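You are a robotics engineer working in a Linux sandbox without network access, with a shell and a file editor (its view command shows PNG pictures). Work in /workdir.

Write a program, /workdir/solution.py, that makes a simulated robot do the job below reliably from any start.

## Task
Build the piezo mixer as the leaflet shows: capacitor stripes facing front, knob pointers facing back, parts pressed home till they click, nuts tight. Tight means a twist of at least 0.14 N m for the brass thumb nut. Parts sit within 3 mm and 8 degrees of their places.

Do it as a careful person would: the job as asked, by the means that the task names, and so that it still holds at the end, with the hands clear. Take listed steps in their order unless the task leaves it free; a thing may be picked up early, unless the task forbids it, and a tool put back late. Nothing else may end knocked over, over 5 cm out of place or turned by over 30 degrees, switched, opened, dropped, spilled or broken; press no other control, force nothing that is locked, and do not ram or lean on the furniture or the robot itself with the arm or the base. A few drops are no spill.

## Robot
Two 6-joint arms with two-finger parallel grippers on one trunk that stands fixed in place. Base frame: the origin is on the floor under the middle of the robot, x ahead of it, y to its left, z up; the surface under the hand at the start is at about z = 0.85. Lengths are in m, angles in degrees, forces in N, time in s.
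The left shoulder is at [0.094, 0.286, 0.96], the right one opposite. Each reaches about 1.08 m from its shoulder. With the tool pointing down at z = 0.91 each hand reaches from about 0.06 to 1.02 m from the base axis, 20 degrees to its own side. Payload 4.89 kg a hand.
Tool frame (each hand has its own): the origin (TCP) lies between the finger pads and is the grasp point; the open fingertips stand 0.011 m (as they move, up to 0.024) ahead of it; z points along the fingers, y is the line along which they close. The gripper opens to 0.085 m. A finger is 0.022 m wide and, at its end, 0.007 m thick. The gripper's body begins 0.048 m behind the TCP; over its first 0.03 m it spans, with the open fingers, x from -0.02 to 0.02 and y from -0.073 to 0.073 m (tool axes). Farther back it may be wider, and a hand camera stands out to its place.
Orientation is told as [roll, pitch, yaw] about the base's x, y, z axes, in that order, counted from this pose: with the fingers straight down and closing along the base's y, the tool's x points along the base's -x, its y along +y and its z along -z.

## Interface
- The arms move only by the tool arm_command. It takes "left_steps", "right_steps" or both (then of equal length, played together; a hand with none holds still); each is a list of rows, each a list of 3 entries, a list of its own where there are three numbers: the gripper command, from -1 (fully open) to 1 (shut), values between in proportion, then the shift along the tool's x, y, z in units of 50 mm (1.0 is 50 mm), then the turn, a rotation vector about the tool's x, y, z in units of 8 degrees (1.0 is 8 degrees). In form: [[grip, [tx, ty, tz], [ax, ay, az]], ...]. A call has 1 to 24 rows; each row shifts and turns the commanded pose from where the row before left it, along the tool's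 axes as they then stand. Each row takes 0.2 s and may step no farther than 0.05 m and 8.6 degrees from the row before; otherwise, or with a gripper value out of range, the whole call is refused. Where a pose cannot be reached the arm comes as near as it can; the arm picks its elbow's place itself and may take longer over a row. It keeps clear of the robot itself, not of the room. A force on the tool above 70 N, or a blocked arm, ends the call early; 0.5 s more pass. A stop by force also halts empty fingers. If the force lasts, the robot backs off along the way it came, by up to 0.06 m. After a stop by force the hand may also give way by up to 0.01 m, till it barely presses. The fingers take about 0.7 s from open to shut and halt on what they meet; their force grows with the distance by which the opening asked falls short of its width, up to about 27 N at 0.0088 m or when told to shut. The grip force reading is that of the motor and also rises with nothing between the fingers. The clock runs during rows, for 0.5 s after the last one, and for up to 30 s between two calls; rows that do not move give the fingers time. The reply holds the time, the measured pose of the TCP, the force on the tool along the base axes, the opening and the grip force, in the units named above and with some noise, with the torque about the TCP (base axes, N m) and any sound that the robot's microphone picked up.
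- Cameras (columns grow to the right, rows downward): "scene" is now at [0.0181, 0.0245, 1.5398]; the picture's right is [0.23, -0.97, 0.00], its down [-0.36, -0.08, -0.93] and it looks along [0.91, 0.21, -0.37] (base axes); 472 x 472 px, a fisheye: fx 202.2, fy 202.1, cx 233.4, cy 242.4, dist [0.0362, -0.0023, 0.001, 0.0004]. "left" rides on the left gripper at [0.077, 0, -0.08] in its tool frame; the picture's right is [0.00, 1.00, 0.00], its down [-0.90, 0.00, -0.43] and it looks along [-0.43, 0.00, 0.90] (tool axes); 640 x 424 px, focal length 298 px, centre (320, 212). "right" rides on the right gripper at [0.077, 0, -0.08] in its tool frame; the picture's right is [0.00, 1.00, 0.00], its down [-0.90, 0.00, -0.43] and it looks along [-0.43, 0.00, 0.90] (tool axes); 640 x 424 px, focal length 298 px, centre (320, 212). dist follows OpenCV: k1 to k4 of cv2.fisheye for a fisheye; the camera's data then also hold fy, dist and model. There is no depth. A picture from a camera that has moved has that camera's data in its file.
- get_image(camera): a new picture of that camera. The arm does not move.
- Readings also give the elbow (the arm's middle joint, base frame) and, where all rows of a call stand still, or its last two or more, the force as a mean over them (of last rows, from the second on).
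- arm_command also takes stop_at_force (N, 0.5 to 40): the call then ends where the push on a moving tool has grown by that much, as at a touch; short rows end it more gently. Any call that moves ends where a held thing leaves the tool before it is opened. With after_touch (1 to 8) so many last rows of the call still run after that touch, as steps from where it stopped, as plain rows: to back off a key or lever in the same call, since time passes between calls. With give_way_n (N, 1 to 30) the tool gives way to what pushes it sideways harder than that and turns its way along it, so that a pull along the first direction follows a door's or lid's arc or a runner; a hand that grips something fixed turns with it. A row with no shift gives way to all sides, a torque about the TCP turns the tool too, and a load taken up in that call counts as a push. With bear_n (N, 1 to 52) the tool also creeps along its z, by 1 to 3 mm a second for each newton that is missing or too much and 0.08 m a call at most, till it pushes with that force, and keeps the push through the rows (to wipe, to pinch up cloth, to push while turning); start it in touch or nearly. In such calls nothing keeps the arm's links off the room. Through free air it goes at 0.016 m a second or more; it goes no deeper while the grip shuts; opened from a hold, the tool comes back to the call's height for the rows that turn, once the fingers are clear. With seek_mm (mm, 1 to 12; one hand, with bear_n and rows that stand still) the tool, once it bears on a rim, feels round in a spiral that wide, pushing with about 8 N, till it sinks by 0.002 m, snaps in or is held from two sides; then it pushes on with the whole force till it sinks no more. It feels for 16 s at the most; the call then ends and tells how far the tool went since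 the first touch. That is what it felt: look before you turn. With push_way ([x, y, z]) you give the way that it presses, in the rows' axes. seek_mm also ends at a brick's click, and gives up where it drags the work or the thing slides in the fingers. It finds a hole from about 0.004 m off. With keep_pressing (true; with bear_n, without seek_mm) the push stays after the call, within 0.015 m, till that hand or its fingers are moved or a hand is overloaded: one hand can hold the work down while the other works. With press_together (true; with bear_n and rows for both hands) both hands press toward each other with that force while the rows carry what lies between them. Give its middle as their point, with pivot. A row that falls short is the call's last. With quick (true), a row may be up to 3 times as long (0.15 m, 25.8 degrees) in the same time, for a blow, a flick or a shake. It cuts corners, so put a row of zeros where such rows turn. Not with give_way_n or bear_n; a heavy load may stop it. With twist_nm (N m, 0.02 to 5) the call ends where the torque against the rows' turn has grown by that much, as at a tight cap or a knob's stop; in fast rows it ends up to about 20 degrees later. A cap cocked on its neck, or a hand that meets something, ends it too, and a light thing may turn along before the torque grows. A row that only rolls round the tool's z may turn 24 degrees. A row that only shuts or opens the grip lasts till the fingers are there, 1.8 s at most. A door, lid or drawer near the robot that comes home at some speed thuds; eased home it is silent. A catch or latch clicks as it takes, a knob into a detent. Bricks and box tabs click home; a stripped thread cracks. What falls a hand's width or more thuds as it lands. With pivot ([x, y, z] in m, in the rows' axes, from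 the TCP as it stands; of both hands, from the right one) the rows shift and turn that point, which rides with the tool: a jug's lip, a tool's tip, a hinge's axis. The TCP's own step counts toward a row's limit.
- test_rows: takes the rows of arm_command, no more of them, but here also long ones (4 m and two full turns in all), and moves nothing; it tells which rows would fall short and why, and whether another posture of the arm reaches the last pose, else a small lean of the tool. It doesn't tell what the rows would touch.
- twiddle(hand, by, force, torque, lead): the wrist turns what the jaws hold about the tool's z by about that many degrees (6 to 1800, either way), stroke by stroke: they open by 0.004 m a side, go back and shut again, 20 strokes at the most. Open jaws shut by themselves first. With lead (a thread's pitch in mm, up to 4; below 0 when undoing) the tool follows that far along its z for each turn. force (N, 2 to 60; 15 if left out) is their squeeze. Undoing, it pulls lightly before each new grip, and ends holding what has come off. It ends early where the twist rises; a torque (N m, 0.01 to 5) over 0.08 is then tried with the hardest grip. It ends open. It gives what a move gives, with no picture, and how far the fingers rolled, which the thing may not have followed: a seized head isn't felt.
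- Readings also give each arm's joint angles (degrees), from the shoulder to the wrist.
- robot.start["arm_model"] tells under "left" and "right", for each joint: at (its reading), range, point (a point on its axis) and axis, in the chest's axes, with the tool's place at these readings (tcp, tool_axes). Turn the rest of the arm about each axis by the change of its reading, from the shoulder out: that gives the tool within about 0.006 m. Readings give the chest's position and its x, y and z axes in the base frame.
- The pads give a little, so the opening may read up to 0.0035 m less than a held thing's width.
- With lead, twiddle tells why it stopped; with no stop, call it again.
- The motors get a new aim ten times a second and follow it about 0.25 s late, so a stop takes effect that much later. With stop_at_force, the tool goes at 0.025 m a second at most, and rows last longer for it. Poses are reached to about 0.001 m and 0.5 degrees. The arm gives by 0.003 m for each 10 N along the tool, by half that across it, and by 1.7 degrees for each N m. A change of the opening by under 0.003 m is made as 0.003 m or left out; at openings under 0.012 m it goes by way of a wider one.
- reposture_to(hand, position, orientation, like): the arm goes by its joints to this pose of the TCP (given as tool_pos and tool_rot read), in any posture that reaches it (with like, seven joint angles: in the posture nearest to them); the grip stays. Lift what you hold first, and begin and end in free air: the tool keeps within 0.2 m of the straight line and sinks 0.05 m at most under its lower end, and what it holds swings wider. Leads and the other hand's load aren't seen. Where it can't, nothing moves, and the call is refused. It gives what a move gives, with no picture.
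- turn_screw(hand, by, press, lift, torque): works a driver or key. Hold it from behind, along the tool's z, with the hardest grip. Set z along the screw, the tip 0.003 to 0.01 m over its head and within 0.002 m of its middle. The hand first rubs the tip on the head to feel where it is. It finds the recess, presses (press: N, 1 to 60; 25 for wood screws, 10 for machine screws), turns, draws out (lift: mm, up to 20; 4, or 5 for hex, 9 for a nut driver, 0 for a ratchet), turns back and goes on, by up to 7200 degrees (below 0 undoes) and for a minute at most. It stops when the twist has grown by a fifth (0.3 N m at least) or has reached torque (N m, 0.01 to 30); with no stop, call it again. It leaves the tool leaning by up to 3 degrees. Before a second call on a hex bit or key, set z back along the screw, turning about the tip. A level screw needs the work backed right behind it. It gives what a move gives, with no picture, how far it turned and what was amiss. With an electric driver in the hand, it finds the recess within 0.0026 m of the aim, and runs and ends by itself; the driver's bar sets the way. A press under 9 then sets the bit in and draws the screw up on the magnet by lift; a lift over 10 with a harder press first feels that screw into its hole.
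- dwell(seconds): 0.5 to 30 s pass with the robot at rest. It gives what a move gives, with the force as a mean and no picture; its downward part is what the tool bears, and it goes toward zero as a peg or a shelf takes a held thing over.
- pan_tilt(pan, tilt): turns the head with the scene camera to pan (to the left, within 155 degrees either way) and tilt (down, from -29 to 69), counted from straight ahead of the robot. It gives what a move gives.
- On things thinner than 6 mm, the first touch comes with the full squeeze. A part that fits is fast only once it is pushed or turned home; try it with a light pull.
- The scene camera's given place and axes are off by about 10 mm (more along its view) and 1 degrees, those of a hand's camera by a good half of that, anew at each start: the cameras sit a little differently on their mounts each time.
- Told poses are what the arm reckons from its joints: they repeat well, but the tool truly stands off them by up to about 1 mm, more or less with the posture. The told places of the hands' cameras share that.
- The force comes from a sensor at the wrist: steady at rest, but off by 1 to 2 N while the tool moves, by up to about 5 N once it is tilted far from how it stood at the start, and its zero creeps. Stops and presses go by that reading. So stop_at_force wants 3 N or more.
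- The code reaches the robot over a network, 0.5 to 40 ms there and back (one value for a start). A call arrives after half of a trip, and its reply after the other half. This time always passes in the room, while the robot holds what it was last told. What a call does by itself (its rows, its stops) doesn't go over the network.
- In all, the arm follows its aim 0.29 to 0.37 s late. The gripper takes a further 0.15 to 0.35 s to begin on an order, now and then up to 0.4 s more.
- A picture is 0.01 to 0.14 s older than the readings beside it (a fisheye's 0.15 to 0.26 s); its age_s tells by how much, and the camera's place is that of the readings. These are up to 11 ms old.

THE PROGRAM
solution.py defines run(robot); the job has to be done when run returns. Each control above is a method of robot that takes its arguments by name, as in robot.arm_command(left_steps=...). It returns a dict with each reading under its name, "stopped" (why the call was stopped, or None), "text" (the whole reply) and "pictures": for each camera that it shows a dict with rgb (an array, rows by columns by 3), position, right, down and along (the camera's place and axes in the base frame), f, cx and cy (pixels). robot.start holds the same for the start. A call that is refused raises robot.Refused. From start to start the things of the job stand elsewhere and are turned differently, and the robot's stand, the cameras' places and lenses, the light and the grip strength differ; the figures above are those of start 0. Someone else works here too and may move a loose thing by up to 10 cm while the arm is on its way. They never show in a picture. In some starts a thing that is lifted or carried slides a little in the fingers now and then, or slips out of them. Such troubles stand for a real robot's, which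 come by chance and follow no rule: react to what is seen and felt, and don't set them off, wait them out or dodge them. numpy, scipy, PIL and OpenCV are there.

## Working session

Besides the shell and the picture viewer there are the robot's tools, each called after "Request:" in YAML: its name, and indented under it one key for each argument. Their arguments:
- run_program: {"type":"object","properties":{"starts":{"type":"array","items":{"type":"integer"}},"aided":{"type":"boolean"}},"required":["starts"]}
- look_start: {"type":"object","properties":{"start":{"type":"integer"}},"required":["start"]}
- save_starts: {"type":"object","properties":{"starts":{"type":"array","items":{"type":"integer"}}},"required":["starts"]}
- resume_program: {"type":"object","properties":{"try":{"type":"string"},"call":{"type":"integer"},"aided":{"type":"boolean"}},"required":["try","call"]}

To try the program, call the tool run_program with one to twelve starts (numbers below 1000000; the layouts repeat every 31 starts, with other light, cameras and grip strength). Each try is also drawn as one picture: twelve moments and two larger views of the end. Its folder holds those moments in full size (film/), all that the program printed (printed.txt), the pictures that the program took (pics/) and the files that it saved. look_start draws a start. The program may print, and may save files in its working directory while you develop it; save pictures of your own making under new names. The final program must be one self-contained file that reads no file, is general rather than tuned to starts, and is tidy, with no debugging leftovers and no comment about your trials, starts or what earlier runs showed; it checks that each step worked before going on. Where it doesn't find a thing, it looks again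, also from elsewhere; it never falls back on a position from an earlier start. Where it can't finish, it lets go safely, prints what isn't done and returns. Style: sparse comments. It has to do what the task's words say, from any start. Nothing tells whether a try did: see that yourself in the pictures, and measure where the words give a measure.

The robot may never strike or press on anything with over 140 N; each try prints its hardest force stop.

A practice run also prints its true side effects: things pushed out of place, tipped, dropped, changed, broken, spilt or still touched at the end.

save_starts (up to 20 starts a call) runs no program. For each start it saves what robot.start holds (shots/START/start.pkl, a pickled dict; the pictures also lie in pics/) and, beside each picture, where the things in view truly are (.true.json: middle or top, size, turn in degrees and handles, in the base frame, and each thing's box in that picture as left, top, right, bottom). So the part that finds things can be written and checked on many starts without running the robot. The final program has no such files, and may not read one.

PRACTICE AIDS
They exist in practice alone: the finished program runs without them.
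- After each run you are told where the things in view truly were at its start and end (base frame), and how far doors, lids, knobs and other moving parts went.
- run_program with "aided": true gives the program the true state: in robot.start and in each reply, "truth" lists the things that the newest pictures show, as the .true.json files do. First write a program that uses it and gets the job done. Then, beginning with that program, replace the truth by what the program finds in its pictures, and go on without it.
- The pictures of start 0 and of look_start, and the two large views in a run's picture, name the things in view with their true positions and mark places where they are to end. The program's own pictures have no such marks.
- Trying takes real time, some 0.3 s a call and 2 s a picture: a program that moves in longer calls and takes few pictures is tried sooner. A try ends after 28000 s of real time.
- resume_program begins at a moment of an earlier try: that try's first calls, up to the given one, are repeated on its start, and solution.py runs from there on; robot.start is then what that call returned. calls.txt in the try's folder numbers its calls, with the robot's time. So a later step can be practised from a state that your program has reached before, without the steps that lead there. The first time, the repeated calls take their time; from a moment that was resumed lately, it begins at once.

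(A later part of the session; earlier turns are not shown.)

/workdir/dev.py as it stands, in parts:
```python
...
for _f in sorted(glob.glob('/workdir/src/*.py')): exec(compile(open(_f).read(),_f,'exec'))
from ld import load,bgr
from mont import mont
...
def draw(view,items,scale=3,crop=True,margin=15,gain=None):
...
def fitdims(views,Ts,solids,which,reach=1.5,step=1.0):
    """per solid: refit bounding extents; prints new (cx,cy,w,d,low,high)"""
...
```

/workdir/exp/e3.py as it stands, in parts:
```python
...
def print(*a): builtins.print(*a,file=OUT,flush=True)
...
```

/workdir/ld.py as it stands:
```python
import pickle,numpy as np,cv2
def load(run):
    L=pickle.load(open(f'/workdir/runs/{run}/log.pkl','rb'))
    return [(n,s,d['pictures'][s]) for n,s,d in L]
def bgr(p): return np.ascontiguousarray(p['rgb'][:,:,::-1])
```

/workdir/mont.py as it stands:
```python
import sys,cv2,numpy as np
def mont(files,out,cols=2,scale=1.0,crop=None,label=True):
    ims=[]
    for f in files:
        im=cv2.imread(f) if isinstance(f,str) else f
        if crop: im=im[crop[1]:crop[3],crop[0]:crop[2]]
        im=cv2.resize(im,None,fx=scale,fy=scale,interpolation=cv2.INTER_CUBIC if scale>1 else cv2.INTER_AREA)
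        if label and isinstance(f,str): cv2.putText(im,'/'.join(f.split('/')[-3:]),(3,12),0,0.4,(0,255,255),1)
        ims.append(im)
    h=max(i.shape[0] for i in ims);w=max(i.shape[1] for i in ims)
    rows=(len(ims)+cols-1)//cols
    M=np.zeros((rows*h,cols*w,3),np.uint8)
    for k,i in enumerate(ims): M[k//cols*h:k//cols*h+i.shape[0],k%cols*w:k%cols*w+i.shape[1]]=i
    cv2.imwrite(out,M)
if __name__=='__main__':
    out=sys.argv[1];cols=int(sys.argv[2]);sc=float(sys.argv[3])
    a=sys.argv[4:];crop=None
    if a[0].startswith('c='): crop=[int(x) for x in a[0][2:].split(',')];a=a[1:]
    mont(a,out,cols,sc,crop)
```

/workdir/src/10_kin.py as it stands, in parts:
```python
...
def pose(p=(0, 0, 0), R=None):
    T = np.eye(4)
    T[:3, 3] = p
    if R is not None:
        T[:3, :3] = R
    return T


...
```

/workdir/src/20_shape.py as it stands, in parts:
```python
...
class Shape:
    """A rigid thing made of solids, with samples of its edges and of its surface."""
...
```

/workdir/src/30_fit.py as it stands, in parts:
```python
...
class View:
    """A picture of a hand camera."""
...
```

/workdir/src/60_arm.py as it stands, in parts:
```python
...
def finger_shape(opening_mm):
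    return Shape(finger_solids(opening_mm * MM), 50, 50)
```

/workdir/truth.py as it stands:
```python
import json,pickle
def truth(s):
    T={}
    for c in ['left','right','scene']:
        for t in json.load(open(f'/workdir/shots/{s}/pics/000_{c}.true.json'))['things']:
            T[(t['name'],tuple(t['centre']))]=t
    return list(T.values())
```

```bash
cd /workdir; ls runs; cat runs/007*/out.txt | cut -c1-200
```

```text
003_start0
004_start0
005_start0
006_start0
007_start1
007_start11
007_start2
007_start3
007_start7
007_start9
#1 t1.9 r2.1  {'right_steps': 6} p[0.6034, -0.0602, 1.1899] F[0.8, -0.2, -0.3] w85.1 g0.1
#2 pic right r1.1
#3 t5.0 r3.3  {'right_steps': 11} p[0.8903, -0.0615, 1.1909] F[0.2, 0.1, -0.2] w85.1 g0.0 right hand out of reach, approached as far as the arm can: row 11 (row 11: joint 3 at its end (1 is at the sho
#4 pic right r1.5
#5 t9.7 r4.5  {'right_steps': 19} p[0.4007, -0.351, 1.2004] F[0.2, 0.5, -0.3] w85.1 g0.0
#6 t12.4 r3.0  {'left_steps': 10} p[0.6036, 0.34, 1.19] F[0.4, -0.4, -0.2] w85.1 g0.0
#7 pic left r1.4
#8 t15.3 r3.6  {'left_steps': 11} p[0.9227, 0.3586, 1.1932] F[0.5, -0.2, -0.1] w85.1 g0.1
#9 pic left r1.5
#1 t1.6 r1.7  {'right_steps': 5} p[0.6032, -0.0599, 1.1902] F[0.1, -1.0, -0.3] w85.2 g0.0
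#2 pic right r1.4
#3 t4.5 r3.1  {'right_steps': 11} p[0.8907, -0.0619, 1.1905] F[0.3, -0.9, -0.3] w85.2 g0.0 right hand out of reach, approached as far as the arm can: row 11 (row 11: joint 3 at its end (1 is at the sh
#4 pic right r1.1
#5 t9.0 r4.4  {'right_steps': 19} p[0.3983, -0.3474, 1.1992] F[0.8, -0.3, 0.3] w85.2 g0.1
#6 t11.0 r2.8  {'left_steps': 6} p[0.604, 0.3398, 1.1899] F[-0.2, -1.0, 0.5] w85.2 g0.0
#7 pic left r0.9
#8 t14.0 r3.3  {'left_steps': 11} p[0.9234, 0.3604, 1.1907] F[0.0, -0.8, -0.2] w85.2 g0.1
#9 pic left r1.6
#1 t1.5 r1.6  {'right_steps': 4} p[0.6033, -0.0601, 1.19] F[-1.4, -1.6, -0.4] w85.2 g0.1
#2 pic right r1.1
#3 t4.5 r3.0  {'right_steps': 11} p[0.8895, -0.0598, 1.19] F[-1.6, -1.7, -0.4] w85.2 g0.2 right hand out of reach, approached as far as the arm can: row 11 (row 11: joint 3 at its end (1 is at the sho
#4 pic right r1.1
#5 t9.1 r4.8  {'right_steps': 19} p[0.4007, -0.3515, 1.2007] F[0.2, -0.1, 0.0] w85.2 g0.0
#6 t11.0 r2.6  {'left_steps': 6} p[0.6037, 0.3402, 1.1902] F[-0.6, 1.4, -0.5] w85.2 g0.2
#7 pic left r0.9
#8 t14.1 r3.1  {'left_steps': 11} p[0.9236, 0.3599, 1.1909] F[-0.6, 1.6, -0.5] w85.2 g0.0
#9 pic left r0.8
#1 t1.7 r1.7  {'right_steps': 5} p[0.6035, -0.0601, 1.19] F[1.5, 0.3, 1.6] w85.3 g0.1
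#2 pic right r1.1
#3 t4.7 r3.1  {'right_steps': 11} p[0.8904, -0.0598, 1.1916] F[2.1, -0.2, 1.3] w85.3 g0.0 right hand out of reach, approached as far as the arm can: row 11 (row 11: joint 3 at its end (1 is at the sho
#4 pic right r1.3
#5 t9.3 r4.5  {'right_steps': 19} p[0.3987, -0.3482, 1.1994] F[0.0, -0.1, 0.3] w85.3 g0.1
#6 t10.8 r2.1  {'left_steps': 4} p[0.6033, 0.3403, 1.1901] F[-0.6, -0.1, -0.4] w85.3 g0.0
#7 pic left r0.9
#8 t13.7 r3.2  {'left_steps': 11} p[0.9235, 0.3595, 1.1901] F[-0.3, 0.3, -0.8] w85.3 g0.1
#9 pic left r1.0
#1 t1.6 r1.9  {'right_steps': 5} p[0.6035, -0.0597, 1.1901] F[-0.2, -0.3, -0.9] w85.3 g0.0
#2 pic right r1.1
#3 t4.5 r2.9  {'right_steps': 11} p[0.8892, -0.0598, 1.1904] F[0.4, -0.5, 0.5] w85.3 g0.0 right hand out of reach, approached as far as the arm can: row 11 (row 11: joint 3 at its end (1 is at the sho
#4 pic right r1.2
#5 t9.1 r4.4  {'right_steps': 19} p[0.3998, -0.3509, 1.2003] F[-0.7, 1.0, 0.2] w85.3 g0.0
#6 t11.1 r2.7  {'left_steps': 7} p[0.6035, 0.3396, 1.1898] F[0.1, -0.1, -0.1] w85.3 g0.1
#7 pic left r0.9
#8 t13.9 r3.1  {'left_steps': 11} p[0.9234, 0.3594, 1.1907] F[-0.6, -0.2, 0.0] w85.3 g0.1
#9 pic left r1.0
#1 t1.6 r1.6  {'right_steps': 4} p[0.6035, -0.0595, 1.1903] F[-0.2, -0.3, -1.1] w85.1 g0.1
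#2 pic right r1.1
#3 t4.5 r2.8  {'right_steps': 11} p[0.8912, -0.0619, 1.1881] F[0.1, 0.4, -1.1] w85.1 g0.1 right hand out of reach, approached as far as the arm can: row 11 (row 11: joint 3 at its end (1 is at the sho
#4 pic right r1.0
#5 t9.0 r4.6  {'right_steps': 19} p[0.3992, -0.3498, 1.2007] F[0.5, 0.2, -0.2] w85.1 g0.0
#6 t11.1 r2.9  {'left_steps': 7} p[0.604, 0.3398, 1.1906] F[0.4, -0.6, -0.2] w85.1 g0.0
#7 pic left r0.9
#8 t13.9 r3.0  {'left_steps': 11} p[0.9226, 0.3583, 1.191] F[0.7, -0.9, 0.3] w85.1 g0.0
#9 pic left r0.8
```

```bash
cd /workdir
cat >> ld.py <<'E'
import glob
def calls(run): return pickle.load(open(glob.glob(f'/workdir/runs/{run}')[0]+'/log.pkl','rb'))
def pics(run):
    """list of (call number, side, picture, last readings, truth)"""
    out=[];last=None
    for n,(name,k,r) in enumerate(calls(run)):
        if 'left_tool_pos' in r: last=r
        if name in('get_image','start'):
            for s,p in r['pictures'].items():
                if s!='scene': out.append((n,s,p,last,r.get('truth')))
    return out
E
sed -i 's/from ld import load,bgr/from ld import load,bgr,calls,pics/' dev.py
python -c "
from dev import *
ims=[]
for s in (1,3,7,11): ims+=[bgr(p[2]) for p in pics(f'007_start{s}')[3:]]
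mont(ims,'tmp/a.png',3)"
```

```text
(no output)
```

View /workdir/tmp/a.png

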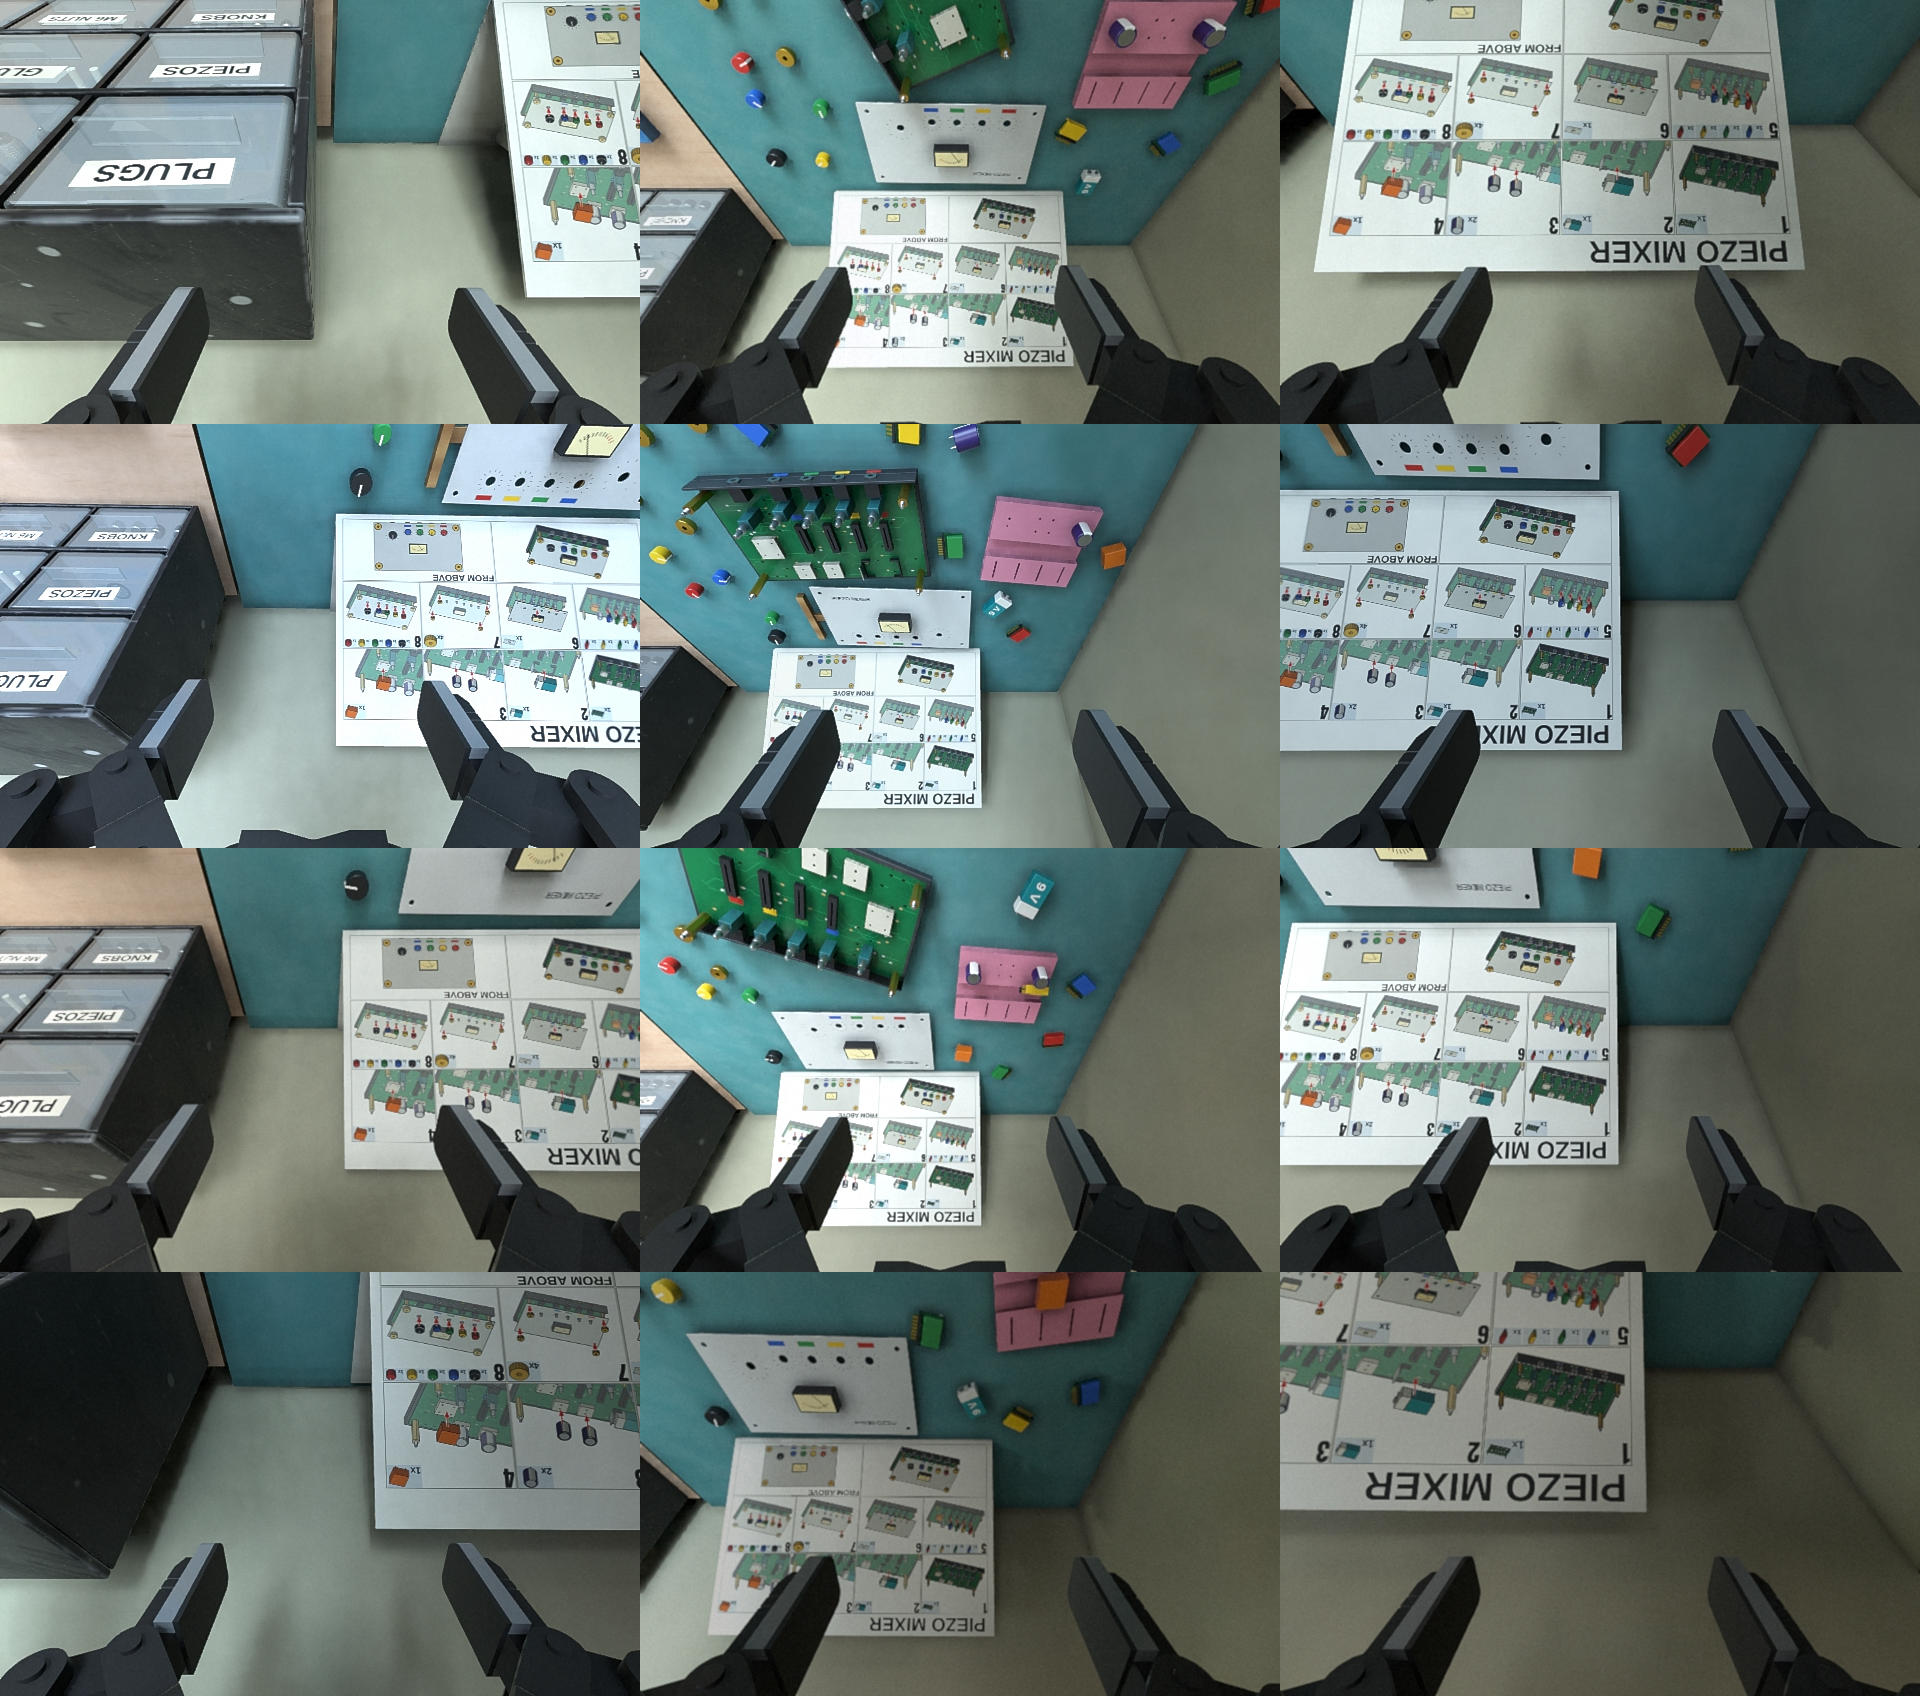

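```bash
cd /workdir; cat > tmp/c1.py <<'E'
from dev import *
from truth import truth
def matcol(rgb):
    p=np.asarray(rgb,np.float32)[::3,::3].reshape(-1,3);L=np.log(p+6)
    a,b=L[:,0]-L[:,1],L[:,2]-L[:,1]
    m=(a<-.25)&(np.abs(b)<.3)&(p[:,1]>35)
    return np.median(p[m],0),np.median(a[m]),np.median(b[m]),m.mean(),a[m].std(),b[m].std()
for n,s,p,r,t in pics('006_start0')[::6]: print(n,s,*[np.round(x,2) for x in matcol(p['rgb'])])
for s in range(0,31,2):
    d=pickle.load(open(f'shots/{s}/start.pkl','rb'));print(s,*[' '.join(str(np.round(x,2)) for x in matcol(d['pictures'][h]['rgb'])[:4])+' |' for h in SIDE])
seen={}
for s in (1,2,3,7,9,11):
  for n,h,p,r,T in pics(f'007_start{s}'):
    for t in T or []:
        if not any(k in t['name'] for k in('knob','nut','card','capac','module','chassis','block')): seen[s,t['name']]=t
for k,t in seen.items():
    if k[0] in(1,11): print(k,{a:b for a,b in t.items() if a not in('name','box')})
E
python tmp/c1.py | cut -c1-220
```

```text
0 right [50. 87. 85.] -0.51 -0.01 0.42 0.05 0.04
35 left [ 72. 119. 111.] -0.44 -0.06 0.55 0.12 0.03
74 left [ 85. 138. 130.] -0.44 -0.06 0.71 0.03 0.02
108 left [ 88. 141. 132.] -0.44 -0.06 0.47 0.05 0.02
134 left [ 89. 141. 134.] -0.43 -0.05 0.49 0.09 0.04
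175 right [ 87. 146. 145.] -0.49 -0.01 0.52 0.05 0.02
196 left [ 91. 144. 137.] -0.43 -0.05 0.44 0.13 0.04
225 right [ 78. 132. 130.] -0.49 -0.02 0.34 0.08 0.03
244 left [107. 168. 160.] -0.43 -0.05 0.5 0.09 0.04
271 left [54. 88. 83.] -0.46 -0.05 0.29 0.04 0.03
291 left [ 88. 141. 134.] -0.44 -0.05 0.43 0.11 0.04
317 left [116. 185. 179.] -0.44 -0.04 0.72 0.04 0.02
350 left [ 95. 159. 152.] -0.46 -0.04 0.47 0.06 0.03
373 left [129. 196. 187.] -0.41 -0.04 0.3 0.05 0.02
413 left [119. 190. 181.] -0.44 -0.04 0.59 0.03 0.02
0 [ 76. 123. 116.] -0.44 -0.06 0.52 | [50. 87. 85.] -0.51 -0.01 0.42 |
2 [101. 165. 166.] -0.46 0.0 0.4 | [ 89. 148. 146.] -0.48 -0.01 0.38 |
4 [ 99. 154. 159.] -0.43 0.04 0.54 | [ 70. 124. 133.] -0.52 0.07 0.32 |
6 [ 65. 108. 109.] -0.47 0.04 0.38 | [ 82. 140. 148.] -0.49 0.05 0.39 |
8 [52. 86. 82.] -0.47 -0.03 0.37 | [ 61. 111. 120.] -0.56 0.08 0.4 |
10 [ 74. 119. 119.] -0.43 0.0 0.39 | [ 59.  98. 101.] -0.48 0.03 0.32 |
12 [101. 176. 185.] -0.52 0.04 0.44 | [ 74. 130. 129.] -0.53 -0.01 0.3 |
14 [ 80. 144. 157.] -0.55 0.09 0.53 | [ 64. 117. 131.] -0.57 0.11 0.46 |
16 [ 70. 113. 112.] -0.45 0.0 0.49 | [ 65. 115. 119.] -0.53 0.03 0.4 |
18 [ 92. 149. 147.] -0.46 -0.01 0.48 | [ 74. 130. 134.] -0.53 0.03 0.47 |
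20 [ 77. 139. 149.] -0.56 0.07 0.48 | [ 83. 144. 151.] -0.5 0.04 0.29 |
22 [ 79. 139. 150.] -0.53 0.07 0.55 | [ 86. 150. 165.] -0.53 0.09 0.45 |
24 [103. 160. 156.] -0.42 -0.03 0.55 | [ 77. 128. 126.] -0.46 -0.02 0.4 |
26 [ 72. 118. 119.] -0.47 0.02 0.49 | [ 64. 109. 116.] -0.5 0.07 0.39 |
28 [54. 92. 97.] -0.5 0.05 0.46 | [ 54.  97. 104.] -0.56 0.08 0.4 |
30 [ 79. 127. 123.] -0.44 -0.02 0.33 | [ 71. 123. 125.] -0.5 0.02 0.43 |
(1, 'mixer panel') {'centre': [0.787, 0.331, 0.872], 'size': [0.26, 0.15, 0.021], 'yaw': -91.0, 'tilt': 0, 'foot_top_z': [0.862, 0.883]}
(1, 'top left small parts cabinet drawer') {'centre': [0.961, -0.141, 1.082], 'handles': [[0.878, -0.141, 1.101]], 'moves': 'slides', 'axis': [-1.0, 0.0, 0.0], 'now': 0.0, 'shut_open': [0.0, 0.125]}
(1, 'red phono plug') {'centre': [0.923, -0.243, 1.062], 'size': [0.042, 0.012, 0.012], 'yaw': -8.0, 'tilt': 0, 'foot_top_z': [1.056, 1.068]}
(1, 'piezo mixer leaflet') {'centre': [0.989, 0.325, 0.983], 'size': [0.42, 0.193, 0.265], 'yaw': -90.0, 'tilt': 0, 'foot_top_z': [0.85, 1.115]}
(1, 'sponge') {'centre': [0.6, -0.28, 0.866], 'corners': [[0.637, -0.319, 0.853], [0.622, -0.231, 0.853], [0.563, -0.241, 0.853], [0.578, -0.329, 0.867]], 'top_z': 0.882}
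(1, 'battery tester') {'centre': [0.61, -0.42, 0.861], 'size': [0.084, 0.08, 0.022], 'yaw': -90.0, 'tilt': 0, 'foot_top_z': [0.85, 0.872]}
(11, 'mixer panel') {'centre': [0.737, 0.146, 0.872], 'size': [0.26, 0.15, 0.021], 'yaw': -91.0, 'tilt': 0, 'foot_top_z': [0.862, 0.883]}
(11, 'pink parts rack') {'centre': [0.61, 0.447, 0.857], 'size': [0.136, 0.124, 0.014], 'yaw': -82.0, 'tilt': 0, 'foot_top_z': [0.85, 0.864]}
(11, 'sponge') {'centre': [0.55, -0.43, 0.866], 'corners': [[0.587, -0.469, 0.853], [0.572, -0.381, 0.853], [0.513, -0.391, 0.853], [0.528, -0.479, 0.867]], 'top_z': 0.882}
(11, 'blue parts tray') {'centre': [0.665, -0.34, 0.861], 'size': [0.16, 0.11, 0.022], 'yaw': -90.0, 'tilt': 0, 'foot_top_z': [0.85, 0.872]}
(11, 'piezo mixer leaflet') {'centre': [0.929, 0.184, 0.983], 'size': [0.42, 0.193, 0.265], 'yaw': -90.0, 'tilt': 0, 'foot_top_z': [0.85, 1.115]}
(11, 'battery tester') {'centre': [0.56, -0.57, 0.861], 'size': [0.084, 0.08, 0.022], 'yaw': -90.0, 'tilt': 0, 'foot_top_z': [0.85, 0.872]}
```

```bash
cd /workdir
python - <<'E'
from dev import *
from truth import truth
P=pickle.load(open('tmp/p0.pkl','rb'))
for k in ('red','yellow','green','blue','cap1'): z=P[k][:3,2];print(k,np.degrees(np.arctan2(z[1],z[0])),P[k][2,0])
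L=load('004_start0');ML=np.load('tmp/M0.npy')
S=[box(0,-24,136,76,0,14,'pink'),box(0,38,136,48,0,28,'pink')]
V=[View(p,ML) for n,s,p in L[46:50]+L[34:38]]+[View(p,ML) for n,s,p,r,t in pics('006_start0') if s=='left' and n in(0,37)]
for v in V: v.screens=[(finger_shape(85),v.told@inv(LENS))]
T=pose((.755,.47,.85),rot(EZ,-90));sh=Shape(S,3,50)
fitdims(V,[T]*len(V),S,[0,1],5,3)
mont([draw(v,[(Shape(S,3,50),T)],1,crop=False) for v in V[:4]+V[-2:]],'tmp/a.png',3,.8)
E
```

```text
red 19.090829453727896 -0.9994654496887828
yellow 73.88108147912433 -0.9996483492823371
green -176.14239814148075 -0.9997175419422191
blue -60.94128472902841 -0.9999033379955423
cap1 -157.2735509092347 -0.04105865722895022
0 pink c [ -0.4 -22.1] s [136.2  78.6] z -0.4 13.0 n 950
1 pink c [ 0.3 37.3] s [136.   45.5] z 1.3 27.1 n 148
```

View /workdir/tmp/a.png

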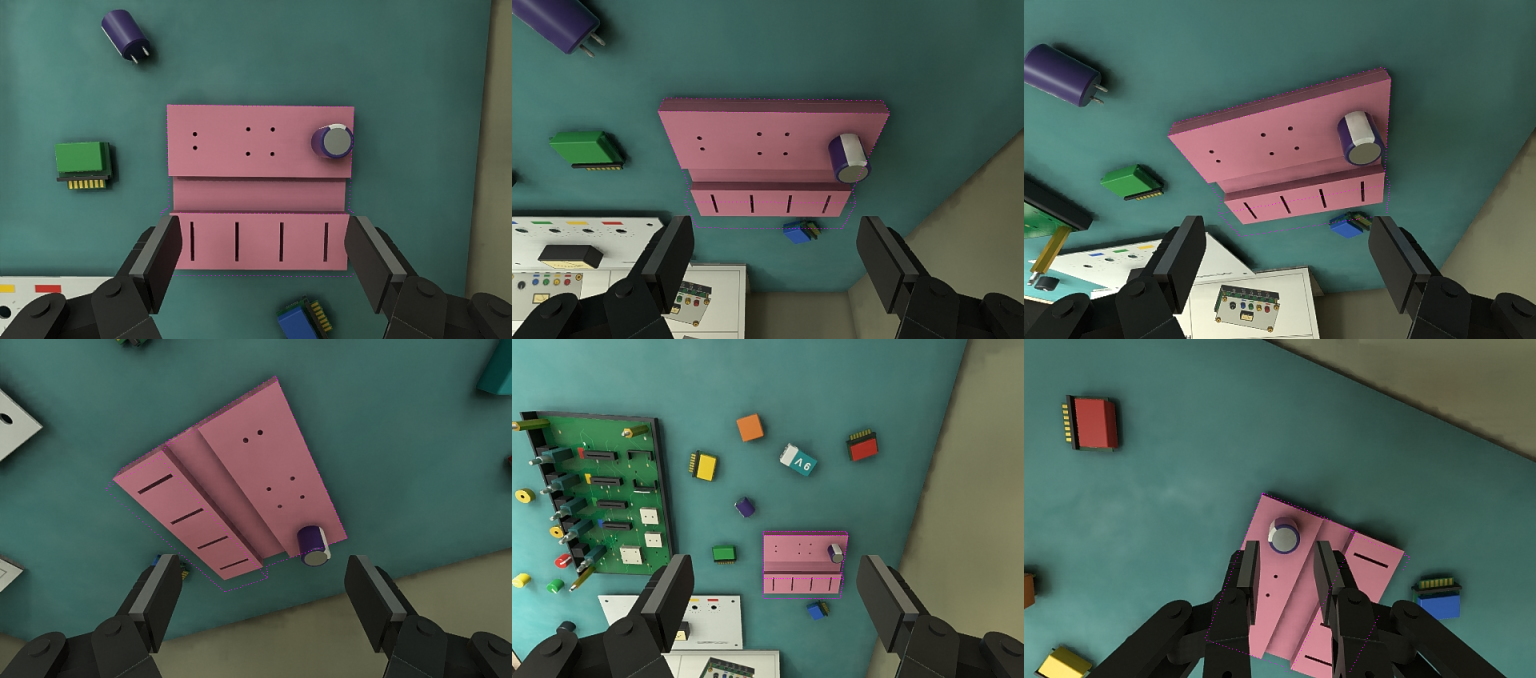

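```bash
cd /workdir && ls && wc -l src/*.py
```

```text
ba.py
build.py
dev.py
exp
fake.py
ld.py
mont.py
pics
runs
shots
show.sh
solution.py
src
start0
tmp
truth.py
  117 src/10_kin.py
  141 src/20_shape.py
  112 src/25_parts.py
  131 src/30_fit.py
   97 src/50_room.py
   98 src/55_grasp.py
   66 src/60_arm.py
  762 total
```

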